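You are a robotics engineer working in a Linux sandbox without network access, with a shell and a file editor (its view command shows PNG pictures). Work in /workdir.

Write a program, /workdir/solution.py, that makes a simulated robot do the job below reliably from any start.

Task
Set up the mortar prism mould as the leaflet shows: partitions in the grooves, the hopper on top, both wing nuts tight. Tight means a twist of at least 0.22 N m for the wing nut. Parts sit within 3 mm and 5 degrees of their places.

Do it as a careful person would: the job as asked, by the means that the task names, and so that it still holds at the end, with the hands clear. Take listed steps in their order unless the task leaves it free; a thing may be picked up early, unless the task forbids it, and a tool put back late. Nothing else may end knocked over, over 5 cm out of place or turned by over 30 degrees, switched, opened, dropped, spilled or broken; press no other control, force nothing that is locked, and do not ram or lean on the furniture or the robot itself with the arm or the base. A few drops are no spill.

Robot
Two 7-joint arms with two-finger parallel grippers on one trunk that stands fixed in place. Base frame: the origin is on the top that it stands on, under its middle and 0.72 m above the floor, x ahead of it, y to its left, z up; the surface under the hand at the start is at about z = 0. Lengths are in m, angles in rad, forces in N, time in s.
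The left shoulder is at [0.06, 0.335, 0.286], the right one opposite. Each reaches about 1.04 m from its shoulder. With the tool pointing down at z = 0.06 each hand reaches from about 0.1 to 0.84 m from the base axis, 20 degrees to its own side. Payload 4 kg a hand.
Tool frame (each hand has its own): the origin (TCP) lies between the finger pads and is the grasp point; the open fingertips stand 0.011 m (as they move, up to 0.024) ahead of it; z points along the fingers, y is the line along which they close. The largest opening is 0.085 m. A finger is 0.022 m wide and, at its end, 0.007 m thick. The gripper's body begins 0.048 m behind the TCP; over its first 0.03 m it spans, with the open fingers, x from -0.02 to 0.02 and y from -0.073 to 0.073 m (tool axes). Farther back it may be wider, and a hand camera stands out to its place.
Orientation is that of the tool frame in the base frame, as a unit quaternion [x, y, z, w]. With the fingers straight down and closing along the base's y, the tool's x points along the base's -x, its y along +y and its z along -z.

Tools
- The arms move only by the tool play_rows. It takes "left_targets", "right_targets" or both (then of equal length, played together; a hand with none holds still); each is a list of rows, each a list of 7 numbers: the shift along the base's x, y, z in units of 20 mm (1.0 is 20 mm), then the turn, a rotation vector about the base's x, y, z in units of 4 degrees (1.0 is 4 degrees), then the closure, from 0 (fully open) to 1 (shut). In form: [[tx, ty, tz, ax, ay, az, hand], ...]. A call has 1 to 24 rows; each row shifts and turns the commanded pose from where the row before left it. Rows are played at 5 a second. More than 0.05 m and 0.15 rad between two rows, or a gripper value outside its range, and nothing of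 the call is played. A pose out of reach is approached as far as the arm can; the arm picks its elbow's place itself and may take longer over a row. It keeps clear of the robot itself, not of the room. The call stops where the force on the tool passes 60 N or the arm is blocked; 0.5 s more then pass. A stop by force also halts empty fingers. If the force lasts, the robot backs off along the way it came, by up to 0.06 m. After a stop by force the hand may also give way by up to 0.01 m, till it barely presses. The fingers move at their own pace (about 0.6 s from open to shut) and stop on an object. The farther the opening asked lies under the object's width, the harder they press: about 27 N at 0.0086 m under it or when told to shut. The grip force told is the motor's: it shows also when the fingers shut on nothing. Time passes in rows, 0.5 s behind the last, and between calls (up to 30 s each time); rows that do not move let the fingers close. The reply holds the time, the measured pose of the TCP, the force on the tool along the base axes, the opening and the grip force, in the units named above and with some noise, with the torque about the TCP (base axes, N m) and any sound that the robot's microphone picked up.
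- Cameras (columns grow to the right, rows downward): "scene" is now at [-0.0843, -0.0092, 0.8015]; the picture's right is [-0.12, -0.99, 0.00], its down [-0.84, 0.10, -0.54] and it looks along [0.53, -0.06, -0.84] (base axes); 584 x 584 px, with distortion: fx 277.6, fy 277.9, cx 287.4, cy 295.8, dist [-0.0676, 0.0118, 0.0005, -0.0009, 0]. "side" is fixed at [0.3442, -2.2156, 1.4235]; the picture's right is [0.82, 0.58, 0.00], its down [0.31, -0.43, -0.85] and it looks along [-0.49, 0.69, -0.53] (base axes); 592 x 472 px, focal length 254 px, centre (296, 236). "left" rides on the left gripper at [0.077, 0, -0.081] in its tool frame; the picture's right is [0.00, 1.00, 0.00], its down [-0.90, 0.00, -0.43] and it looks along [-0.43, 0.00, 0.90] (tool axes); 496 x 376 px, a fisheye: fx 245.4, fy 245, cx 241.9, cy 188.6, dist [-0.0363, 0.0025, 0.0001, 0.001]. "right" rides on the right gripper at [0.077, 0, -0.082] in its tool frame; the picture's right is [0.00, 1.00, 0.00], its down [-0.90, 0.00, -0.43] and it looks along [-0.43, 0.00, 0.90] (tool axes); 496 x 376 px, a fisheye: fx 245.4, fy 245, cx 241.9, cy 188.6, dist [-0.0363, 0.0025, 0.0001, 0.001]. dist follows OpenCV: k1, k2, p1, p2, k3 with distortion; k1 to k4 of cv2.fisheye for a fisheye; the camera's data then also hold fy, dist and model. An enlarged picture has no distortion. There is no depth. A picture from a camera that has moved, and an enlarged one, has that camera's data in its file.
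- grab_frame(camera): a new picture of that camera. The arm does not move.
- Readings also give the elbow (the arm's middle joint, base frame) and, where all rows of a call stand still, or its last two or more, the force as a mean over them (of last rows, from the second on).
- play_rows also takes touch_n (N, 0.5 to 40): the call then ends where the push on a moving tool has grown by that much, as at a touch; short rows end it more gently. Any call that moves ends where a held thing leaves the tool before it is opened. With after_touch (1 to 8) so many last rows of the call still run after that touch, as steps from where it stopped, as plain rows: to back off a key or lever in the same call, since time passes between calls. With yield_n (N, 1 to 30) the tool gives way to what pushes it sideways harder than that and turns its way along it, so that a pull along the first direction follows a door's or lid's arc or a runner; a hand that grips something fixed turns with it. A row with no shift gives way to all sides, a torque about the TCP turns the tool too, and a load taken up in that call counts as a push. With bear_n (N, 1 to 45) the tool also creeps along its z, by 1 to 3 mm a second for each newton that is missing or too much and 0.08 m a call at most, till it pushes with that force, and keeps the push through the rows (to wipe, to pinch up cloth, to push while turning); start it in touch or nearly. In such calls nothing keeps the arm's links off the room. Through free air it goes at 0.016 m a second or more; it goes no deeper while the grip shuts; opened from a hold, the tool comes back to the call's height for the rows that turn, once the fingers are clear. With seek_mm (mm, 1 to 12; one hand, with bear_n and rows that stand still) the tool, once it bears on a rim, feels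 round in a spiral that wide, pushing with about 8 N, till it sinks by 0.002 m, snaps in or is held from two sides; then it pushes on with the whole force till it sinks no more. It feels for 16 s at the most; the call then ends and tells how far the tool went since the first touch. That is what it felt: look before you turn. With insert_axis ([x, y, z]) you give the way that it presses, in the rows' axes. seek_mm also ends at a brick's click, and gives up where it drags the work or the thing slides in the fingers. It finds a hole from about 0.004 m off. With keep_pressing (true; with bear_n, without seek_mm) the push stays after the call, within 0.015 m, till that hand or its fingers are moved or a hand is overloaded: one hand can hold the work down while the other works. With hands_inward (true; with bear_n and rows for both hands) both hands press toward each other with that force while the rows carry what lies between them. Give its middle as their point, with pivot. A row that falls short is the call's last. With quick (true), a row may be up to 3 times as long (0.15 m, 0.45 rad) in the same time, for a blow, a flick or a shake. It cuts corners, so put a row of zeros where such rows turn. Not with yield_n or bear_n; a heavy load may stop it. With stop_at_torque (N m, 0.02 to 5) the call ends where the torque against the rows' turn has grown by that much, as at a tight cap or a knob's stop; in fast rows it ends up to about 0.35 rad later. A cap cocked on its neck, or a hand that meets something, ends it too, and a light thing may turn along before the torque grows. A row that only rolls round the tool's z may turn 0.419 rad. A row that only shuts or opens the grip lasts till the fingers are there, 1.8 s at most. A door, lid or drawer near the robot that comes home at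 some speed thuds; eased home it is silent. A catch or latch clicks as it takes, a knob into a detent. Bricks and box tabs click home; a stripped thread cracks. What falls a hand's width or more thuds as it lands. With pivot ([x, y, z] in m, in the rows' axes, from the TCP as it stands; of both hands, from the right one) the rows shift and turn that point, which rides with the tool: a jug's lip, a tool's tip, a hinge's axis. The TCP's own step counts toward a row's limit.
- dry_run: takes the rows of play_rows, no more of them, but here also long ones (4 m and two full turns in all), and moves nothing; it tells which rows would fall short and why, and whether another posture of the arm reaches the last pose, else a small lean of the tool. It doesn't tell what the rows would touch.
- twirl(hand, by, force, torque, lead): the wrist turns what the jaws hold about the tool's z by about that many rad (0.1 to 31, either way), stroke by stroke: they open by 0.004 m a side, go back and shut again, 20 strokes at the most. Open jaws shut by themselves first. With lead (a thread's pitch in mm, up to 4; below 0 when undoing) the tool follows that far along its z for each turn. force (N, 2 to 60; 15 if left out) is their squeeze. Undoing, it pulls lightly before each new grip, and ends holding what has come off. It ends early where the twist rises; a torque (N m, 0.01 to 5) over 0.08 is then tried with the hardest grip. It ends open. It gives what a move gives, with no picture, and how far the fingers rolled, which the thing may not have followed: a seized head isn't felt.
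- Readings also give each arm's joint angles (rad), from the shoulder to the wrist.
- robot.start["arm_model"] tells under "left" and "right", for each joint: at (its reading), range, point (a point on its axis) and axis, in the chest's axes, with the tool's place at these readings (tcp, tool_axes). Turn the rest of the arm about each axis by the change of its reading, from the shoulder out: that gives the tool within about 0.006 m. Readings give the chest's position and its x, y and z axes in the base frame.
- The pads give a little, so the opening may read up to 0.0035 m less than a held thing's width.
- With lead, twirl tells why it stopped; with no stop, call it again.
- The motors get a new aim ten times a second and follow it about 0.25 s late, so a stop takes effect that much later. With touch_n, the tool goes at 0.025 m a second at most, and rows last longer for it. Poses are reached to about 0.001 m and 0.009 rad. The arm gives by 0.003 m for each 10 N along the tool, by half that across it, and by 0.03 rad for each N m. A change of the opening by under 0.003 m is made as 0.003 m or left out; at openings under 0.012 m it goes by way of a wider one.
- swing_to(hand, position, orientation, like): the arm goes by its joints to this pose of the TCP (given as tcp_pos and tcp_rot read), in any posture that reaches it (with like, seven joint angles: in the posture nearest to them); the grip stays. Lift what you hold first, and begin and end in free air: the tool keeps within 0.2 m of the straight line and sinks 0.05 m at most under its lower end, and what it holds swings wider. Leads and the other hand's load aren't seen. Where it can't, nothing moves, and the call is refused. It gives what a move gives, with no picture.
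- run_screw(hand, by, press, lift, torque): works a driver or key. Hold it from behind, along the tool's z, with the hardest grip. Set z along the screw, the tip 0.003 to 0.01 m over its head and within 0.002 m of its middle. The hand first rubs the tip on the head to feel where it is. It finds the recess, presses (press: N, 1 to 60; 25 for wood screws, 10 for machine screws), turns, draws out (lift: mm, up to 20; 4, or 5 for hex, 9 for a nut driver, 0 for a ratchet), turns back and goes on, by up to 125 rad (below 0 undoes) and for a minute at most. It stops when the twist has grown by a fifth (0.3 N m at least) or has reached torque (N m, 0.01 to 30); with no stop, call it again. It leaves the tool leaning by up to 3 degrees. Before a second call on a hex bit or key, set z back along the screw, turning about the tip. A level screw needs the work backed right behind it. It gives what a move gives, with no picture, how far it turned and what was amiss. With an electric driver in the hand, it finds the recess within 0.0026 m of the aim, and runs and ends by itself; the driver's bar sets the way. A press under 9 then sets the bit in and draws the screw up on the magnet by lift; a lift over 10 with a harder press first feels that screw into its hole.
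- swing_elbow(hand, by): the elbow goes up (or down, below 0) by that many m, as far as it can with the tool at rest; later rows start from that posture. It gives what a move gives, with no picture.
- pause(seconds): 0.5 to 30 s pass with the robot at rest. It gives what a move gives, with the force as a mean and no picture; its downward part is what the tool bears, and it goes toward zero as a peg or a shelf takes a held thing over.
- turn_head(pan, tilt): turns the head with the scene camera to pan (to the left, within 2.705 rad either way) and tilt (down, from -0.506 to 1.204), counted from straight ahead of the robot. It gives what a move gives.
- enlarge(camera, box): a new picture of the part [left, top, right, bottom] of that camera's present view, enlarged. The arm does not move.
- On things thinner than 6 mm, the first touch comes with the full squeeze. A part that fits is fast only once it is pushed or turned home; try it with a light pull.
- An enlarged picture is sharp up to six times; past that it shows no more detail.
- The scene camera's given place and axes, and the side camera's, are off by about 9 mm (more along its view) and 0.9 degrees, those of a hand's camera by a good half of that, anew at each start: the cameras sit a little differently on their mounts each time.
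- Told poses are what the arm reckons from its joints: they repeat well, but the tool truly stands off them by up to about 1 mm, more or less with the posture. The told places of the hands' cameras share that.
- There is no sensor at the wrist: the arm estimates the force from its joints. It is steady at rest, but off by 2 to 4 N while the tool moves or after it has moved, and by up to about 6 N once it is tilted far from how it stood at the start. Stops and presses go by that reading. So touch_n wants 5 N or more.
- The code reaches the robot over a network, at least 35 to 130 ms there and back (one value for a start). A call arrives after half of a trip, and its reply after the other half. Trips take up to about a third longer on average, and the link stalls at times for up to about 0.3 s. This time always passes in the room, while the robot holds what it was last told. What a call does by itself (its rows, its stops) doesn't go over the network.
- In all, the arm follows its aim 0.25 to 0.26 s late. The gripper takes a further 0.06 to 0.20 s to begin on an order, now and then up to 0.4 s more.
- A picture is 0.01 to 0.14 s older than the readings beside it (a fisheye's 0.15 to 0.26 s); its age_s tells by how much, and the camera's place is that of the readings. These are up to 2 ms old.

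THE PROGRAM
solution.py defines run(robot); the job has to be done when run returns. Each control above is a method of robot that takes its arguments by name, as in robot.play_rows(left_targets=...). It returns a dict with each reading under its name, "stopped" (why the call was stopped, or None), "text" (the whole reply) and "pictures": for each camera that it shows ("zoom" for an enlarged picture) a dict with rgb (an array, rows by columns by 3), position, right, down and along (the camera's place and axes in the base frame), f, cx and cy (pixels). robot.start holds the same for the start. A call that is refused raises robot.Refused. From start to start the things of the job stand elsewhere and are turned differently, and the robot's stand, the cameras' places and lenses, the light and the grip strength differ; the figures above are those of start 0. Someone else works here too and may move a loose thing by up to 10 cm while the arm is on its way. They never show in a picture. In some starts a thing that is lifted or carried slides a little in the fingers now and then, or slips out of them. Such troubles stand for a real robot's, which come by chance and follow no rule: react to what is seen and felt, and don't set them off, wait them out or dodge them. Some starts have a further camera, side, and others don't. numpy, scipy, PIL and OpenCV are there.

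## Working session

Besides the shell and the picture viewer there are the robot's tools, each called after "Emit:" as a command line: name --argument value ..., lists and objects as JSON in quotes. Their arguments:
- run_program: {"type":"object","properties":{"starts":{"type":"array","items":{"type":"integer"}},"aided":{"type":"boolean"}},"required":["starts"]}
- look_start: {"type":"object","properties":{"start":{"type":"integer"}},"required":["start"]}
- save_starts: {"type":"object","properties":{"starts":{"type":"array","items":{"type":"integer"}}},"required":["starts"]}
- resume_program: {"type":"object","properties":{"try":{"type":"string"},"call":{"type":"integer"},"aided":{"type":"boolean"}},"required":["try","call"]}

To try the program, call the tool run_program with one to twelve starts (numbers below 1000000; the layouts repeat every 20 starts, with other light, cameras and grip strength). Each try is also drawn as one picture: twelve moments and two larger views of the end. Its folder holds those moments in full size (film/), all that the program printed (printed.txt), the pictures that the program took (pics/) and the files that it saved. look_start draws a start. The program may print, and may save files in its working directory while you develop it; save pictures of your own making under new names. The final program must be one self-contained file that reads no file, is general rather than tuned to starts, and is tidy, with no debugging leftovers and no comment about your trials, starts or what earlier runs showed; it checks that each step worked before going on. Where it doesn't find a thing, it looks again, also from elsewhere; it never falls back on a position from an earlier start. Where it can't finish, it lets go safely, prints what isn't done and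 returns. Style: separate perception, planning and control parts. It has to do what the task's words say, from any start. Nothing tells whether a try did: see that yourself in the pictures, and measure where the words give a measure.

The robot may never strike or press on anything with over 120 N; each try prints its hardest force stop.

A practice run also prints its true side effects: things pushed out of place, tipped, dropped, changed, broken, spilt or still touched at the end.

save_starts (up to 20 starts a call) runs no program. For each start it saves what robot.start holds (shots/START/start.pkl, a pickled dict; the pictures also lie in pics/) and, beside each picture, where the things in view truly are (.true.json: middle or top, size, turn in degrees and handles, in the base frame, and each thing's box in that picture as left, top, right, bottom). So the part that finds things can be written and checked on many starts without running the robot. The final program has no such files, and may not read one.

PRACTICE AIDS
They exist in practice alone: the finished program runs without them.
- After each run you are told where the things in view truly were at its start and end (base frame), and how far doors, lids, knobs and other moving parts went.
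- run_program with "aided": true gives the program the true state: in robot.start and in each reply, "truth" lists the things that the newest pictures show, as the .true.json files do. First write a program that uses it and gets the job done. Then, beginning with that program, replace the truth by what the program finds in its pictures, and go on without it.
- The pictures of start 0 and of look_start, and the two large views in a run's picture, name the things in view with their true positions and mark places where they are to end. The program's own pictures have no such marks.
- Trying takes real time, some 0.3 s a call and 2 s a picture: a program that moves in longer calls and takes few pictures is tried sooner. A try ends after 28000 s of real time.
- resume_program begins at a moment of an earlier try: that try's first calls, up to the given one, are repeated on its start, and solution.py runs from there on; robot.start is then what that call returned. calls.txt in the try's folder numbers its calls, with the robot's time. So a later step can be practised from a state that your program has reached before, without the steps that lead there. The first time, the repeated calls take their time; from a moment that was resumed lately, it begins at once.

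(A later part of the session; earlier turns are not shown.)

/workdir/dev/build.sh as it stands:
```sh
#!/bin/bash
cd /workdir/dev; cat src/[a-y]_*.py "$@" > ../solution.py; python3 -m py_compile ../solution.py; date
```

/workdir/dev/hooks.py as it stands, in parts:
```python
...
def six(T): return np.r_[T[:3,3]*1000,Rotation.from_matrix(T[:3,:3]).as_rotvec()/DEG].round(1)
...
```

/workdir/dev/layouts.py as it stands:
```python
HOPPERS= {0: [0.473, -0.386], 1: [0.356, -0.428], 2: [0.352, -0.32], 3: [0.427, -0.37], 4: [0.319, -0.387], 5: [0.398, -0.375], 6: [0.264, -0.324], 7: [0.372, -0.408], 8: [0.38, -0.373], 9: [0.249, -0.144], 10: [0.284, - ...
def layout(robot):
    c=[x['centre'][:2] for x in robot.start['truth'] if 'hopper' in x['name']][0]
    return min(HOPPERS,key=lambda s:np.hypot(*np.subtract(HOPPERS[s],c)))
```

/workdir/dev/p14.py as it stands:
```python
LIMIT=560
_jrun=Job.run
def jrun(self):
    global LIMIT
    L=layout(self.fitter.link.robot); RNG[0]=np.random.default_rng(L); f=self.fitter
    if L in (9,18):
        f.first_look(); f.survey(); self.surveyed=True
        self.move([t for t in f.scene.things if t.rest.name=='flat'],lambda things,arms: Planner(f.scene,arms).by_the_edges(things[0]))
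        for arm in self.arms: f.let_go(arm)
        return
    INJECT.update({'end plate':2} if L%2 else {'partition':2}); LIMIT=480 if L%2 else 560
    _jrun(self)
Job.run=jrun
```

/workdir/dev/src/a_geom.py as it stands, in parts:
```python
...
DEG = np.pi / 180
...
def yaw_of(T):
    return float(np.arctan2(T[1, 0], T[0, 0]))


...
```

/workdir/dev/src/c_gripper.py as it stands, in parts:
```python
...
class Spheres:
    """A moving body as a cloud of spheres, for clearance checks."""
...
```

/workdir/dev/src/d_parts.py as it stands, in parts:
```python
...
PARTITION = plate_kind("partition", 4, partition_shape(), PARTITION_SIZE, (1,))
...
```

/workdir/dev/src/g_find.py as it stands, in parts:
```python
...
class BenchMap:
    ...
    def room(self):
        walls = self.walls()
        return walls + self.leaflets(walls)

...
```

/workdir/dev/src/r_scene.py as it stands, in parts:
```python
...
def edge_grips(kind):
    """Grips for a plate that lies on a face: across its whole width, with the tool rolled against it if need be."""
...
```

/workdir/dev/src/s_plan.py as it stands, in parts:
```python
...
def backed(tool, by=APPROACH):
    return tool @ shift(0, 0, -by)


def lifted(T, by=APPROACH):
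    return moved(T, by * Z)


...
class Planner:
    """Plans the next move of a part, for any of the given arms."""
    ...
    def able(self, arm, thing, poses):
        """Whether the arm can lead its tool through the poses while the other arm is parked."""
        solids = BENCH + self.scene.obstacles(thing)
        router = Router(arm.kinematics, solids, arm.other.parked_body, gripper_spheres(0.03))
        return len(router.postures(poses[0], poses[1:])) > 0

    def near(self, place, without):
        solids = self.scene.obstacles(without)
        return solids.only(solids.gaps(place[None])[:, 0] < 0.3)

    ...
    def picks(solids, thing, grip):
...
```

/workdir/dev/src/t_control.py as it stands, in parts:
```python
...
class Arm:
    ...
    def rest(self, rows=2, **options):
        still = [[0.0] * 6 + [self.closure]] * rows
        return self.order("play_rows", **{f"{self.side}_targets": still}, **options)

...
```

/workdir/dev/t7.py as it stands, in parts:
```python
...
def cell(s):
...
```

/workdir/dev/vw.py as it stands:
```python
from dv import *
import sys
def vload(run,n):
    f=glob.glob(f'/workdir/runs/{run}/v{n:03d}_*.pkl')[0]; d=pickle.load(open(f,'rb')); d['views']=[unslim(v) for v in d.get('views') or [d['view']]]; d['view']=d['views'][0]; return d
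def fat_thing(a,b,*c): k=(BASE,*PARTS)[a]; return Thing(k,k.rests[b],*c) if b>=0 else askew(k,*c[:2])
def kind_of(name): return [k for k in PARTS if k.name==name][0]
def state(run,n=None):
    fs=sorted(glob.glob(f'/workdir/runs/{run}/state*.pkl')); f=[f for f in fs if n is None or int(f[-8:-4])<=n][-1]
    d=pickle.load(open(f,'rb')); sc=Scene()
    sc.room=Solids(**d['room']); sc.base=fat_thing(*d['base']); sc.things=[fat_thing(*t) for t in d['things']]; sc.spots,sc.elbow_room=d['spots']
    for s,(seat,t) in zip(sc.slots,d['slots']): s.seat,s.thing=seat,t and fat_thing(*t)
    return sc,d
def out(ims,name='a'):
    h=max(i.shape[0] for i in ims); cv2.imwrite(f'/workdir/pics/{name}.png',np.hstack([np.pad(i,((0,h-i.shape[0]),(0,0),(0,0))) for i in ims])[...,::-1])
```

```bash
cd /workdir/dev; ./build.sh hooks.py layouts.py inject.py p14.py; cat lg.sh
```

```text
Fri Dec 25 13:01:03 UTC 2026
#!/bin/bash
# lg.sh RUN PATTERN [N]
for d in /workdir/runs/$1*; do echo "== $d"; grep -v '^  File\|^    [a-z~^ ]\|Traceback\|^$' $d/log.txt | grep -v ' cal \| survey ' | grep -E "${2:-.}" | tail -${3:-1000} | cut -c1-${4:-170}; done
```

Emit:
run_program --starts '[9,18]' --aided true

```text
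start 9: the program ran to its end; ended at 195 s after 117 calls; force stops 0; side effects: none; picture: runs/051_start9/film.png
truly, at the start (base frame, m): partition plate middle [0.356, 0.265, 0.02], turned -3.0 degrees; partition plate middle [0.481, 0.451, 0.023], turned -171.0 degrees; partition plate middle [0.372, 0.569, 0.008], turned 38.0 degrees; partition plate middle [0.338, 0.386, 0.025], turned 0.0 degrees; grooved end plate middle [0.338, 0.342, 0.025], turned -90.0 degrees; grooved end plate middle [0.338, 0.298, 0.025], turned -90.0 degrees; filling hopper middle [0.249, -0.144, 0.014], turned 4.0 degrees; clamp sleeve middle [0.5, 0.268, 0.013], turned 171.0 degrees; clamp sleeve middle [0.467, 0.204, 0.013], turned 18.0 degrees; wing nut middle [0.477, -0.17, 0.009], turned 171.0 degrees; wing nut middle [0.474, 0.071, 0.009], turned 175.0 degrees; leaflet middle [0.632, 0.168, 0.133], turned -91.0 degrees
truly, at the end (base frame, m): partition plate middle [0.356, 0.265, 0.02], turned -3.0 degrees; partition plate middle [0.481, 0.451, 0.023], turned -171.0 degrees; partition plate middle [0.515, -0.122, 0.02], turned -47.0 degrees; partition plate middle [0.338, 0.386, 0.025], turned 0.0 degrees; grooved end plate middle [0.338, 0.342, 0.025], turned -90.0 degrees; grooved end plate middle [0.338, 0.298, 0.025], turned -90.0 degrees; filling hopper middle [0.249, -0.144, 0.014], turned 4.0 degrees; clamp sleeve middle [0.5, 0.268, 0.013], turned 171.0 degrees; clamp sleeve middle [0.467, 0.204, 0.013], turned 18.0 degrees; wing nut middle [0.477, -0.17, 0.009], turned 171.0 degrees; wing nut middle [0.474, 0.071, 0.009], turned 175.0 degrees; steel roller middle [0.451, -0.355, 0.021], turned -90.0 degrees; steel roller middle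 [0.451, -0.417, 0.021], turned -90.0 degrees; leaflet middle [0.632, 0.168, 0.133], turned -91.0 degrees; steel roller middle [0.295, -0.355, 0.021], turned -90.0 degrees; brake roller middle [0.451, -0.479, 0.021], turned -90.0 degrees

start 18: the program ran to its end; ended at 95 s after 69 calls; force stops 0; side effects: none; picture: runs/051_start18/film.png
truly, at the start (base frame, m): partition plate middle [0.337, 0.567, 0.005], turned 1.0 degrees; partition plate middle [0.333, 0.496, 0.025], turned -2.0 degrees; partition plate middle [0.341, 0.407, 0.025], turned -1.0 degrees; partition plate middle [0.152, 0.495, 0.02], turned 165.0 degrees; grooved end plate middle [0.338, 0.342, 0.025], turned -90.0 degrees; grooved end plate middle [0.338, 0.298, 0.025], turned -90.0 degrees; filling hopper middle [0.274, -0.172, 0.014], turned 5.0 degrees; clamp sleeve middle [0.435, -0.05, 0.013], turned -130.0 degrees; clamp sleeve middle [0.492, 0.179, 0.013], turned -175.0 degrees; wing nut middle [0.479, 0.267, 0.009], turned 145.0 degrees; wing nut middle [0.501, 0.051, 0.009], turned -32.0 degrees; leaflet middle [0.647, 0.158, 0.133], turned -90.0 degrees
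truly, at the end (base frame, m): partition plate middle [0.337, 0.567, 0.005], turned 1.0 degrees; partition plate middle [0.333, 0.496, 0.025], turned -2.0 degrees; partition plate middle [0.341, 0.407, 0.025], turned -1.0 degrees; partition plate middle [0.152, 0.495, 0.02], turned 165.0 degrees; grooved end plate middle [0.338, 0.342, 0.025], turned -90.0 degrees; grooved end plate middle [0.338, 0.298, 0.025], turned -90.0 degrees; filling hopper middle [0.274, -0.172, 0.014], turned 5.0 degrees; clamp sleeve middle [0.435, -0.05, 0.013], turned -130.0 degrees; clamp sleeve middle [0.492, 0.179, 0.013], turned -175.0 degrees; wing nut middle [0.479, 0.267, 0.009], turned 145.0 degrees; wing nut middle [0.501, 0.051, 0.009], turned -32.0 degrees; steel roller middle [0.295, -0.355, 0.021], turned -90.0 degrees; steel roller middle [0.451, -0.355, 0.021], turned -90.0 degrees; steel roller middle [0.295, -0.417, 0.021], turned -90.0 degrees; steel roller middle [0.451, -0.417, 0.021], turned -90.0 degrees; steel roller middle [0.295, -0.479, 0.021], turned -90.0 degrees
```

```bash
cd /workdir/dev; bash lg.sh 051 . 28 220
```

```text
== /workdir/runs/051_start18
  18 p5 22s    replan [ 1.292  0.665  0.588  1.382 -0.379  1.208 -0.187]
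  31 p10 38s   ease [ 1.3 -0.1  1.   2.   0.1  1.2 -0.3]
  32 p10 45s   swing right [ 0.3331 -0.2724  0.2803] [-0.9  0.  -1.1  2.   0.   1.2 -0.2]
  69 p20 95s   mould [-0.1  0.2 -0.3 -0.   0.  -0. ] 
  69 p20 95s   misfit end plate [1.887  0.6442 0.1871] 0.6
  69 p20 95s   seated? end plate 0.1 397
  69 p20 95s   mould [-0.1  0.2 -0.3 -0.   0.  -0. ] 
  69 p20 95s   misfit end plate [-1.2498 -1.4042  0.9304] 0.3
  69 p20 95s   seated? end plate 0.09 427
  69 p20 95s ----
    _run(robot); say('END')
    Job(robot).run()
<run_path>.Lost: no part for this step can be found and taken
== /workdir/runs/051_start9
  30 p10 37s   ease [ 1.3 -0.1  1.   2.   0.1  1.2 -0.3]
  31 p10 45s   swing right [ 0.3322 -0.2713  0.2797] [ 0.3 -0.   0.1  2.   0.   1.2 -0.2]
  68 p20 92s   mould [ 0.1  0.3 -0.3  0.1 -0.   0. ] 
  68 p20 92s   misfit end plate [2.0269 0.4437 0.1779] 0.6
  68 p20 92s   seated? end plate 0.1 399
  68 p20 92s   mould [ 0.1  0.3 -0.3  0.1 -0.   0. ] 
  68 p20 92s   misfit end plate [-1.7686 -1.3935  0.5284] 0.2
  68 p20 92s   seated? end plate 0.08 429
  68 p20 92s ----
  68 p20 92s   ease [ 0.3 -0.   0.1  2.   0.   1.2 -0.2]
  69 p20 110s   swing right [ 0.3316 -0.2714  0.2789] [ 0.4 -0.   0.2  2.   0.   1.2 -0.2]
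  71 p20 123s   swing left [0.3623 0.5602 0.2003] [ 0.2  0.5  1.2  1.9 -0.5  1.1 -2.6]
  74 p21 125s  see partition flat (0.3728 0.5695 0.0064) -142 s0.97 was [-0.2  0.8 -1.4  2.7  1.4  0. ]
  74 p21 125s PLAN left edges pitch0 roll-2 bite8 open56 c2.4
  79 p21 132s   grasp w=0.0399 36.5
  82 p21 138s    narrow or way out True
  89 p21 154s   offer left [ 364.6 -111.1  140.2    0.   166.2  -68.9] [ 1.   0.6  0.5  2.1 -1.7  0.9 -2.3] [ 0.2  0.6  0.6  1.9 -0.9  1.5 -2.2] [-18.2   0.   26.4 179.    0.   18.8]
  91 p22 155s   offered [ 1.8 -0.4  0.1 -1.4 -0.4  1.9] 0.91 215
  93 p22 158s   offer left [ 364.6 -111.   140.1    0.   166.1  -69.1] [ 1.   0.6  0.5  2.1 -1.7  0.9 -2.3] [ 0.2  0.6  0.6  1.9 -0.9  1.5 -2.2] [-18.2   0.   26.4 179.    0.   18.8]
  96 p22 162s   grasp w=0.0101 36.4
  96 p22 162s   taken [-0.2 -0.4 -0.2  0.2 -0.1  0.4] [ 2.9 -0.8  1.8] [-0.9  0.1 -4.4]
 111 p24 188s   held [-1.6  0.4 -1.9 -0.1  0.  -0.2] 0.93 186
 113 p24 192s   down [ 527.9 -134.8   50.9  -67.1 -154.5   -6.8] [ 3.3 -0.5 -0.4] 0.0101
 117 p25 195s      truth [([0.515, -0.122, 0.02], -47.0, 180)] [ 0.517  -0.123   0.0195]
 117 p25 195s END
```

View /workdir/runs/051_start9/film.png

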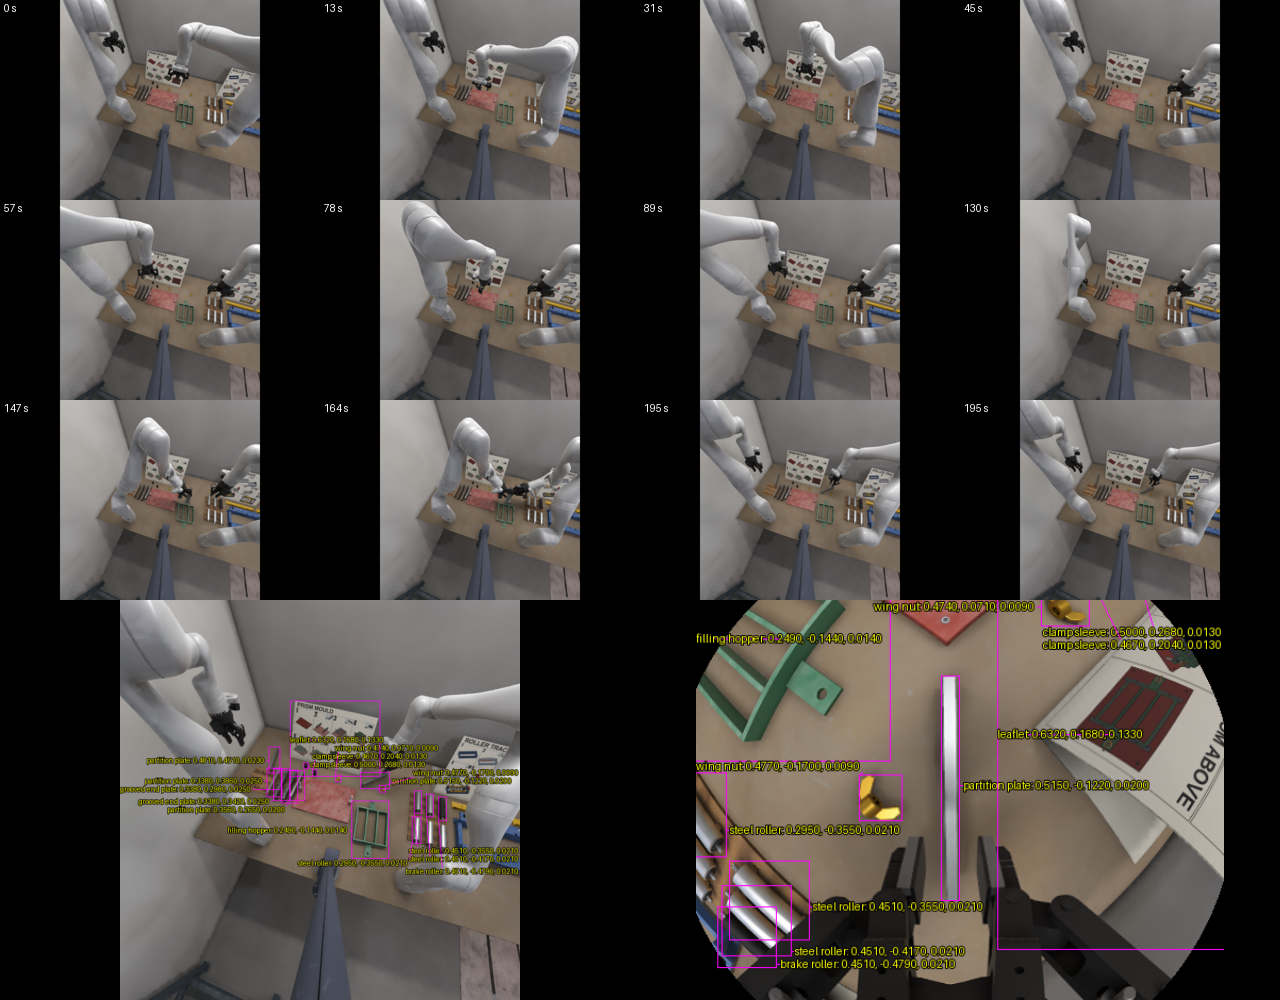

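```bash
cd /workdir/dev; export OMP_NUM_THREADS=1; cat > /tmp/x.py <<'E'
from t7 import *
from vw import state
sc0,arms=cell(18)
sc,d=state('051_start18')
for a,(e,b,pb) in zip(arms,d['arms']): a.parked_body=Spheres(**pb)
P=Planner(sc,arms)
print(sc.room.poses[:,:3,3]-sc.room.halves)
for t in sc.things: print(t.kind.name,t.rest.name,t.place,round(yaw_of(t.frame)/DEG))
t=[t for t in sc.things if t.rest.name=='flat'][0]
sol=P.near(t.place,t)
for g in sorted(edge_grips(PARTITION),key=lambda g:g.cost):
    for p in P.picks(sol,t,g):
        print(round(g.cost,1),g.bite,round(p.cost,1),p.opening,six(p.tool),[P.able(a,t,[backed(p.tool),p.tool,lifted(p.tool)]) for a in arms])
E
python3 - < /tmp/x.py | head -40
```

```text
[[ 0.745  -2.0105 -0.105 ]
 [-0.4899 -0.8541 -0.105 ]
 [ 0.5991 -0.898  -0.0215]
 [ 0.644  -0.898  -0.005 ]
 [ 0.6035 -0.0705 -0.0215]
 [ 0.6484 -0.0712 -0.005 ]]
end plate upright [0.3387 0.2975 0.0264] -1
end plate upright [0.339  0.3415 0.0248] -1
partition upright [0.3348 0.4948 0.0244] -3
partition upright [0.3422 0.4061 0.0214] -2
partition flat [0.3401 0.5665 0.0015] 0
partition upright [0.1529 0.4977 0.0177] -16
hopper upright [ 0.2728 -0.1718 -0.0018] 5
sleeve upright [ 0.4346 -0.051   0.013 ] 0
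sleeve upright [0.4928 0.1774 0.0131] 0
wing nut lying [0.4795 0.2638 0.009 ] 145
wing nut lying [0.5034 0.0513 0.009 ] -34
3.0 0.004 1.6 0.05 [356.22 566.95  25.08 178.96   0.22  -0.54] [False, False]
3.0 0.004 1.2 0.05 [ 324.22  566.87   25.27    0.22 -179.65    1.62] [False, False]
3.0 0.004 1.2 0.05 [324.22 566.87  25.27 178.96   0.22  -0.54] [False, False]
3.0 0.004 1.6 0.05 [ 356.22  566.95   25.08    0.22 -179.65    1.62] [False, False]
3.8 0.004 1.8 0.047 [370.21 566.98  25.   178.96   0.22  -0.54] [False, False]
3.8 0.004 1.0 0.05 [ 310.22  566.84   25.36    0.22 -179.65    1.62] [False, False]
3.8 0.004 1.0 0.05 [310.22 566.84  25.36 178.96   0.22  -0.54] [False, False]
3.8 0.004 1.8 0.047 [ 370.21  566.98   25.      0.22 -179.65    1.62] [False, False]
4.0 0.004 1.4 0.05 [340.22 566.91  25.18 178.96   0.22  -0.54] [False, False]
4.0 0.004 1.4 0.05 [ 340.22  566.91   25.18    0.22 -179.65    1.62] [False, False]
```

```bash
cd /workdir/dev; cat src/g_find.py src/h_parts.py
```

```text
# ======================================================================
# Perception: finding the parts and the room
# ======================================================================


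class Thing:
    """A part as it was seen. `frame` is the level frame of its rest, `ground` the height that it lies on."""

    def __init__(self, kind, rest, frame, score=0.0, ground=0.0):
        self.kind, self.rest, self.frame, self.score, self.ground = kind, rest, frame, score, ground

    @property
    def pose(self):
        return self.frame @ self.rest.lay

    @property
    def place(self):
        return self.frame[:3, 3]

    @property
    def solids(self):
        return self.rest.shape.solids.at(self.frame)

    @property
    def points(self):
        return apply(self.frame, self.rest.shape.points)

    def fitted(self, views, reach, others=None, mount=None):
        """The thing with its pose fitted to the views; its score is the share of edges seen."""
        rest, size = self.rest, np.abs(self.rest.shape.points).max()
        prior = flat_pose(*self.place[:2], self.ground + rest.height, yaw_of(self.frame))
        sigma = [2 * reach, 2 * reach, *rest.play, 2 * reach / size if rest.period else 1e-4]
        fit = fit_shape(views, rest.shape, self.frame, sigma, reach, others, mount, prior)
        return Thing(self.kind, rest, fit.pose, fit.support * min(fit.count / 30, 1), self.ground)


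def match_blob(view, kind, blob, ground=0.0):
    """The poses of a part whose silhouettes suit a mask, the best first; the score is the overlap."""
    rows, columns = np.nonzero(blob)
    centre = np.array([columns.mean(), rows.mean()])
    zoom = 30 / (np.hypot(columns - centre[0], rows - centre[1]).max() + 1)
    size, middle = (96, 96), np.array([48.0, 48.0])
    smooth = cv2.GaussianBlur(blob.astype(np.float32), (0, 0), 0.4 / min(zoom, 1))
    seen = cv2.warpAffine(smooth, np.c_[zoom * np.eye(2), middle - zoom * centre], size) > 0.5

    def trial(rest, corners, spot, yaw):
        pieces = (view.project(apply(flat_pose(*spot, yaw), corners)) - centre) * zoom + middle
        moments = cv2.moments(silhouette(pieces, size))
        off = middle - np.array([moments["m10"], moments["m01"]]) / max(moments["m00"], 1)
        drawn = silhouette(pieces + off, size) > 0
        return (drawn & seen).sum() / max((drawn | seen).sum(), 1), yaw, off

    matches = []
    for rest in kind.rests:
        corners = rest.shape.solids.corners()
        height = ground + rest.height
        spot = view.locate(centre, height + corners[..., 2].mean())
        spot[2] = height
        coarse = [trial(rest, corners, spot, yaw) for yaw in np.arange(0, rest.period + 1e-6, 15 * DEG)[:24]]
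        coarse.sort(key=lambda t: -t[0])
        rivals = [t for t in coarse if abs(wrap(t[1] - coarse[0][1], rest.period or 1)) > 0.6]
        for _, rough, off in coarse[:1] + rivals[:1]:
            near = view.locate(view.project(spot) + off / zoom, height)
            steps = np.linspace(-8, 8, 7) * DEG if rest.period else [0]
            overlap, yaw, off = max((trial(rest, corners, near, rough + s) for s in steps), key=lambda t: t[0])
            near = view.locate(view.project(near) + off / zoom, height)
            matches.append(Thing(kind, rest, flat_pose(*near, yaw), overlap, ground))
    return sorted(matches, key=lambda thing: -thing.score)


def ground_at(base, points):
    """The height of what lies under the points: the base plate or the bench."""
    return BASE_TOP * (np.abs(apply(inverse(base.frame), points)[..., :2]) < BASE_HALF).all(axis=-1)


def find_by_colour(view, kind, ground=0.0, base=None):
    """For each patch of the part's colour and about its size, the poses that suit it."""
    rest = kind.rests[0]
    mask = (getattr(view.colours, kind.colour) & view.clear).astype(np.uint8)
    pixel = view.eye[2] / view.f[0]
    mask = cv2.morphologyEx(mask, cv2.MORPH_CLOSE, disc(int(np.clip(2 * MM / pixel, 1, 8))))
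    if kind is not HOPPER:
        mask = ndimage.binary_fill_holes(mask).astype(np.uint8)
    count, labels, stats, centres = cv2.connectedComponentsWithStats(mask)
    found = []
    for i in np.flatnonzero(stats[1:, cv2.CC_STAT_AREA] >= 12) + 1:
        spot = view.locate(centres[i], rest.height)
        pixels = view.project(apply(pose(spot), rest.shape.solids.corners()))
        expected = cv2.contourArea(cv2.convexHull(np.clip(pixels, -4000, 4000).reshape(-1, 2).astype(np.float32)))
        if 0.2 < stats[i, cv2.CC_STAT_AREA] / max(expected, 1) < 1.8 and within_reach(spot):
            found.append(match_blob(view, kind, labels == i, ground_at(base, spot) if base else ground))
    return found


def within_reach(point):
    return point[0] > 0.03 and np.hypot(point[0] - 0.06, abs(point[1]) - 0.335) < 0.75


class BenchMap:
    """The bench from above: where any view shows its bare top, and where something pale stands."""

    STEP = 0.003

    def __init__(self, views):
        xs, ys = np.arange(-0.05, 1.0, self.STEP), np.arange(-0.9, 0.9, self.STEP)
        self.cells = np.stack(np.broadcast_arrays(xs[:, None], ys[None], 0.0), axis=2)
        bench, pale, seen = np.zeros((3, len(xs), len(ys)))
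        for view in views:
            layers = np.dstack([view.colours.bench, view.colours.pale, view.clear]) & view.clear[..., None]
            pixels = view.project(self.cells)
            steep = np.linalg.norm(self.cells - view.eye, axis=2) < 2.5 * view.eye[2]
            votes = (sample(layers.astype(np.float32), pixels) > 0.6) & steep[..., None]
            bench, pale, seen = bench + votes[..., 0], pale + votes[..., 1], seen + votes[..., 2]
        self.seen = seen > 0
        self.bare = self.patches((bench > 0) & (bench >= pale), 2, 0.01)
        self.plain = bench > 0.7 * seen
        self.pale, self.paleness = (pale > 0) & ~self.bare, pale / np.maximum(seen, 1)

    def patches(self, mask, radius, area):
        """The mask without its thin parts and its patches under that area."""
        mask = cv2.morphologyEx(mask.astype(np.uint8), cv2.MORPH_OPEN, disc(radius))
        count, labels, stats, _ = cv2.connectedComponentsWithStats(mask)
        return (stats[:, cv2.CC_STAT_AREA] * self.STEP ** 2 > area)[labels] & (mask > 0)

    def boundary(self, region, beyond, bearings):
        """The straight line along which `region` best gives way to `beyond`, facing one of the bearings.

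        Returns a level frame on that line, with x across it, and the ends of the stretch along its y.
        """
        rim = region & ~ndimage.binary_erosion(region, border_value=1)
        rim = self.cells[rim & (cv2.dilate(beyond.astype(np.uint8), disc(3)) > 0)][:, :2]
        bulk = self.cells[::4, ::4][region[::4, ::4]][:, :2]
        ticks, best = np.arange(-1.5, 1.5, self.STEP), (0, 0, 0)
        for bearing in bearings:
            normal = np.array([np.cos(bearing), np.sin(bearing)])
            on_line = ndimage.gaussian_filter1d(np.histogram(rim @ normal, ticks)[0].astype(float), 1.5)
            past = len(bulk) - np.roll(np.cumsum(np.histogram(bulk @ normal, ticks)[0]), -4)
            score = on_line - 0.05 * past
            best = max(best, (score.max(), bearing, ticks[score.argmax()] + self.STEP))
        frame = turn(Z, best[1]) @ shift(best[2])
        along = rim[np.abs(rim @ frame[:2, 0] - best[2]) < 0.012] @ frame[:2, 1]
        return (frame, along.min(), along.max()) if best[0] > 4 else (frame, 0.0, 0.0)

    def pale_share(self, frame, near, far, start, end):
        """How pale the views show a rectangle of that frame."""
        x, y, _ = np.moveaxis(apply(inverse(frame), self.cells), 2, 0)
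        strip = self.seen & (x > near) & (x < far) & (y > start) & (y < end)
        return self.paleness[strip].mean() if strip.sum() > 500 else 0.0

    def walls(self):
        """Walls stand where the bare top ends along a straight line, with something pale beyond."""
        walls = Solids()
        for side, paleness in ((-90, 0.8), (0, 0.6), (90, 0.8)):
            frame, start, end = self.boundary(self.bare, self.seen & ~self.bare, np.arange(side - 15, side + 15, 0.25) * DEG)
            if end - start > 0.2 and self.pale_share(frame, 0.03, 0.15, start, end) > paleness:
                walls += box(0, 1, -2, 2, -0.1, 2).at(frame)
        return walls

    def leaflets(self, walls):
        """Leaflets are large pale patches within the walls. They lean back from their feet."""
        inside = np.ones(self.pale.shape, bool)
        for frame, half in zip(walls.poses, walls.halves):
            inside &= apply(inverse(frame), self.cells)[..., 0] < -half[0] - 0.02
        labels, count = ndimage.label(self.patches(self.pale & inside, 1, 0.012))
        leaflets = Solids()
        for sheet in (labels == i + 1 for i in range(count)):
            frame, start, end = self.boundary(sheet, self.bare, np.arange(150, 210, 0.5) * DEG)
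            if frame[0, 3] > 0.2 and end - start > 0.08 and self.pale_share(frame, -0.22, -0.005, start, end) > 0.6:
                sides = start - 0.005, end + 0.005
                leaflets += (box(-0.03, 0, *sides, 0, 0.3).at(frame @ turn(Y, -LEAFLET_LEAN))
                             + box(-0.2, -0.1, *sides, 0, 0.28).at(frame))
        return leaflets

    def room(self):
        walls = self.walls()
        return walls + self.leaflets(walls)

    def elbow_room(self, known):
        """For a coarse grid of places, how far the bare top reaches round each, but for the known solids."""
        away = known.gaps(self.cells.reshape(-1, 3)).min(axis=0, initial=1).reshape(self.plain.shape)
        free = self.patches(self.plain | (away < 0.012) | self.bare & (away < 0.04), 1, 0.01)
        room = ndimage.distance_transform_edt(free, self.STEP)
        return self.cells[::7, ::7].reshape(-1, 3), room[::7, ::7].ravel()


def colour_share(views, colour, points):
    """For a two-dimensional array of points, the share of the views that show a colour there."""
    votes = np.zeros((*points.shape[:2], 2))
    for view in views:
        layers = np.dstack([getattr(view.colours, colour) & view.clear, view.clear]).astype(np.float32)
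        steepness = (view.eye[2] - points[..., 2]) / np.linalg.norm(points - view.eye, axis=2)
        votes += steepness[..., None] ** 4 * sample(layers, view.project(points))
    return (votes[..., 0] / (votes[..., 1] + 0.02)).astype(np.float32)


class ColourSlice:
    """A slice through the room at some height over the ground, with each cell's share of a colour.

    The views agree only where a surface of that colour truly lies at that height.
    """

    STEP = 0.002

    def __init__(self, views, colour, height, base, solids):
        xs, ys = np.arange(-0.05, 0.8, self.STEP), np.arange(-0.8, 0.8, self.STEP)
        self.cells = np.stack(np.broadcast_arrays(xs[:, None], ys[None], height), axis=2)
        self.cells[..., 2] += ground_at(base, self.cells)
        self.share, self.base, self.solids = colour_share(views, colour, self.cells), base, solids

    def vacant(self, point):
        return within_reach(point) and self.solids.gaps(point[None] - 0.006 * Z).min() > 3 * MM

    def bars(self, length, width, least=0.35):
        """Level frames of the bars of about that size, with x along them, the clearest first."""
        size = int(np.hypot(*self.share.shape))
        middle = np.array(self.share.shape[::-1]) / 2
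        along, across = round(length / self.STEP) | 1, round(width / self.STEP) | 1
        flank, end = across // 2 + 4, along // 2 + 6
        peaks = []
        for angle in np.arange(0, 180, 3.0):
            M = cv2.getRotationMatrix2D(tuple(middle), angle, 1.0)
            M[:, 2] += size / 2 - middle
            turned = cv2.warpAffine(self.share, M, (size, size))
            strip, cap = cv2.blur(turned, (3, along)), cv2.blur(turned, (across, 5))
            score = (cv2.blur(turned, (across, along))
                     - 0.5 * (np.roll(strip, flank, axis=1) + np.roll(strip, -flank, axis=1))
                     - 0.1 * (np.roll(cap, end, axis=0) + np.roll(cap, -end, axis=0)))
            back = cv2.invertAffineTransform(M)
            for row, column in np.argwhere((score > least) & (score >= cv2.dilate(score, disc(3)))):
                y, x = back @ (column, row, 1) * self.STEP + self.cells[0, 0, [1, 0]]
                peaks.append((score[row, column], x, y, np.arctan2(back[0, 1], back[1, 1])))
        frames, taken = [], Solids()
        spine = np.linspace(-0.45, 0.45, 31)[:, None] * length * X
        for _, x, y, yaw in sorted(peaks, reverse=True):
            frame = flat_pose(x, y, self.cells[0, 0, 2] + ground_at(self.base, (x, y, 0)), yaw)
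            if self.vacant(frame[:3, 3]) and taken.gaps(apply(frame, spine)).min(initial=1) > 4 * MM:
                frames.append(frame)
                taken += box(-length / 2, length / 2, -width / 2, width / 2, -1, 1).at(frame)
        return frames


def nearest_views(views, place, count=4):
    """The views that show a place from nearest."""
    showing = [view for view in views if view.sees(place[None])[0]]
    return sorted(showing, key=lambda view: np.linalg.norm(view.eye - place))[:count]


def top_match(views, plate):
    """How well a plate's top face fills a patch of steel, with none round it: 1 at best."""
    hx, hy, hz = np.abs(plate.rest.shape.points).max(axis=0)
    xs, ys = np.linspace(4 * MM - hx, hx - 4 * MM, 40), np.linspace(2.5 * MM - hy, hy - 2.5 * MM, 20)
    lines = [lattice(xs, [b * (hy + out)], [hz]) for out in (-2 * MM, 2.5 * MM) for b in (-1, 1)]
    lines += [lattice([-hx - out, hx + out], ys, [hz]) for out in (-3 * MM, 4 * MM)]
    shares = colour_share(views, "steel", apply(plate.frame, lines))
    return float(shares.mean(axis=1) @ (0.25, 0.25, -0.25, -0.25, 0.5, -0.5))


def plate_guesses(frame, lying, ground):
    """Every way in which a plate could make a bar at that frame."""
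    return [Thing(kind, rest, flat_pose(*frame[:2, 3], ground + rest.height, yaw_of(frame) + yaw), 0, ground)
            for kind in (PARTITION, END_PLATE) for rest in kind.rests if rest.name == lying
            for yaw in np.arange(0, rest.period - 1, np.pi)]


def find_level_plates(views, base, fixed):
    groups, plates = [], []
    for lying, height, width in (("upright", PLATE_HEIGHT + 2.5 * MM, 0.009), ("flat", 0.012, 0.037)):
        bars = ColourSlice(views, "steel", height, base, fixed).bars(0.166, width)
        groups += [plate_guesses(frame, lying, ground_at(base, frame[:3, 3])) for frame in bars]
    for rivals in groups:
        others = fixed + union(other[0].solids for other in groups if other is not rivals)
        near = nearest_views(views, rivals[0].place)
        fits = [rival.fitted(near, 0.006, others) for rival in rivals]
        for fit in fits:
            fit.score = (fit.score + top_match(near, fit)) / 2
        plates.append(max(fits, key=lambda fit: fit.score))
    return plates


def best_fit(views, rivals, reach, others):
    """Fit the likelier of the silhouette matches to the edges, and keep the best by both measures."""
    rivals = sorted(rivals, key=lambda rival: -rival.score)
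    rivals = [rival for rival in rivals[:5] if rival.score > rivals[0].score - 0.12]
    fits = [rival.fitted(views, reach, others) for rival in rivals]
    for fit, rival in zip(fits, rivals):
        fit.score = (2 * fit.score + rival.score) / 3
    return max(fits, key=lambda fit: fit.score, default=None)


def find_coloured(views, kind, base, others):
    """The hoppers, sleeves or nuts that at least two views agree on."""
    sightings = [poses for view in views for poses in find_by_colour(view, kind, base=base) if poses[0].score > 0.5]
    sightings = [poses for poses in sightings if others.gaps(poses[0].place[None] + 0.01 * Z).min() > 3 * MM]
    sightings.sort(key=lambda poses: -poses[0].score)
    size, found = np.abs(kind.shape.points[:, :2]).max(), []
    while sightings and len(found) < kind.count + 3:
        first = sightings[0][0]
        agreeing = [poses for poses in sightings if distance(poses[0].frame, first.frame) < 0.4 * size + 0.007]
        sightings = [poses for poses in sightings if distance(poses[0].frame, first.frame) > size + 0.007]
        if len(agreeing) > 1:
            rivals = [thing for poses in agreeing[:2] for thing in poses[:3]]
            found.append(best_fit(nearest_views(views, first.place), rivals, 0.003 + 0.03 * size, others))
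    return found


def find_parts(views, base, fixed, wanted, mishaps):
    """The loose parts. Of look-alikes, those near the base plate are taken to be its own."""

    def likeliest(found):
        def merit(thing):
            return thing.score - max(distance(thing.frame, base.frame) - 0.5, 0)

        found = sorted((thing for thing in found if merit(thing) > 0.48), key=merit, reverse=True)
        return [thing for kind in PARTS for thing in [t for t in found if t.kind is kind][:wanted[kind] + 1]]

    plates = wanted[END_PLATE] + wanted[PARTITION]
    things = likeliest(find_plates(views, base, fixed, plates, mishaps)) if plates else []
    for kind in (HOPPER, SLEEVE, NUT):
        others = fixed + union(thing.solids for thing in things)
        found = find_coloured(views, kind, base, others) if wanted[kind] else []
        if kind is HOPPER and wanted[kind] and mishaps and all(thing.score < SURE for thing in found):
            found += filter(None, [find_fallen_hopper(views, others)])
        things += likeliest(found)[:wanted[kind]]
    return things


def recognise(view, thing, others):
    """A thing as a close view shows it, or None if it is not about where it was."""
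    kind, frame = thing.kind, thing.frame
    if kind in (SLEEVE, NUT):
        near = [poses for poses in find_by_colour(view, kind, thing.ground) if distance(poses[0].frame, frame) < 0.03]
        rivals = min(near, key=lambda poses: distance(poses[0].frame, frame), default=[])
        found = best_fit([view], rivals, 0.002, others)
        found = found and found.fitted([view], 0.001, others)
    else:
        rivals = [thing]
        if kind is not HOPPER and thing.rest.name == "askew":
            rivals = [askew(PARTITION, thing.pose), askew(END_PLATE, thing.pose), askew(END_PLATE, thing.pose @ turn(Z, np.pi))]
        elif kind is not HOPPER:
            rivals += plate_guesses(frame, thing.rest.name, thing.ground)
        fits = [rival.fitted([view], 0.01, others).fitted([view], 0.003, others) for rival in rivals]
        found = max(fits, key=lambda fit: fit.score + 0.03 * (fit.kind is kind))
    return found if found and found.score > 0.5 else None


def fit_held(views, kind, guess, tool, others, jolted=False):
    """The fit of a part in the jaws, where it may have slid down or swung between the pads.

    A partition is seen edge on, which tells little of its swing; unless jolted, it is taken to be as it was grasped.
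    """
    across = tool[:3, 1]
    level = unit(np.cross(across, Z))
    pads = pose(guess[:3, 3], np.c_[level, across, np.cross(level, across)])
    in_pads = inverse(pads) @ guess
    shape = Group([(kind.shape, in_pads)])
    swings = jolted or kind is not PARTITION
    sideways = 3 * MM if jolted or kind in (END_PLATE, HOPPER) else MM
    sigma = [sideways, MM, 4 * MM, 0.012, 0.1 if swings else 0.002, 0.05 if kind is NUT else 0.012]
    starts = [lifted(pads, -sunk * MM) for sunk in (0, 4, 8, 12)]
    if kind is NUT and tilt_of(guess) < 0.2:
        starts += [start @ turn(Z, yaw * DEG) for start in starts for yaw in (-22, 22)]
        sigma[5] = 0.3
    fits = [fit_shape(views, shape, start, sigma, 0.002, others, prior=pads) for start in starts]
    if jolted or swings and max(fit.support for fit in fits) < 0.75:
        starts = [lifted(pads, -sunk * MM) @ turn(Y, angle * DEG) for angle in (-5, 5, -10, 10, -15, 15) for sunk in (-4, 0, 5)]
        fits += [fit_shape(views, shape, start, sigma, 0.003, others, prior=pads) for start in starts]
    best = max(fits, key=lambda fit: fit.support - 4 * distance(fit.pose, pads))
    best = fit_shape(views, shape, best.pose, sigma, 0.0015, others, prior=pads)
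    best.pose = best.pose @ in_pads
    return best


def fit_offered(view, kind, guess, others):
    """The fit of a plate that the other hand holds out by its edges; it may have slid or rolled there."""
    sigma = [5 * MM, 4 * MM, 3 * MM, 0.15, 0.03, 0.06]
    starts = [lifted(guess, -sunk * MM) @ turn(X, roll * DEG) for sunk in (0, 5) for roll in (0, -15, 15, -30, 30)]
    fits = [fit_shape([view], kind.shape, start, sigma, 0.004, others, prior=guess) for start in starts]
    return max(fits, key=lambda fit: fit.support - 0.2 * angle_between(fit.pose, guess))


def fit_mould(views, scene, guess, others):
    """The frame of the base plate, by all that shows of the mould as it stands."""
    sigma = [MM, MM, 0.5 * MM, 0.002, 0.002, 0.005]
    fit = fit_shape(views, scene.mould(), guess, sigma, 0.002, others)
    return fit.pose if fit.support > 0.4 else guess


def misfit(kind, part, seat):
    """How far a part is from its seat: in place, and in turn."""
    if kind in (SLEEVE, NUT):
        return distance(part, seat), min(tilt_of(part), np.pi - tilt_of(part))
    return distance(part, seat), min(angle_between(part @ S, seat) for S in symmetries(kind, flips=True))


def find_seated(views, scene, frame, slot, guesses):
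    """The part that sits right in a slot, or None; and its pose for these views' arm, whose `frame` of the base plate is given."""
    kind = slot.kind
    frame = fit_mould(views, scene, frame, kind.shape.solids.at(guesses[0]))
    back, others = scene.base.frame @ inverse(frame), scene.mould().solids.at(frame)
    sigma = [1.5 * MM, 1.5 * MM, MM, 0.01, 0.01, 0.2 if kind is NUT else 0.01]
    fit = max((fit_shape(views, kind.shape, guess, sigma, 0.003, others) for guess in guesses), key=lambda fit: fit.support)
    thing = standing(kind, back @ fit.pose)
    off, turned = misfit(kind, thing.pose, scene.seat(slot))
    say('  seated?', kind.name, round(fit.support, 2), fit.count)
    return thing if fit.support > 0.5 and off < 3.5 * MM + NUT_TRAVEL * (kind is NUT) and turned < 3 * DEG else None, fit.pose
```

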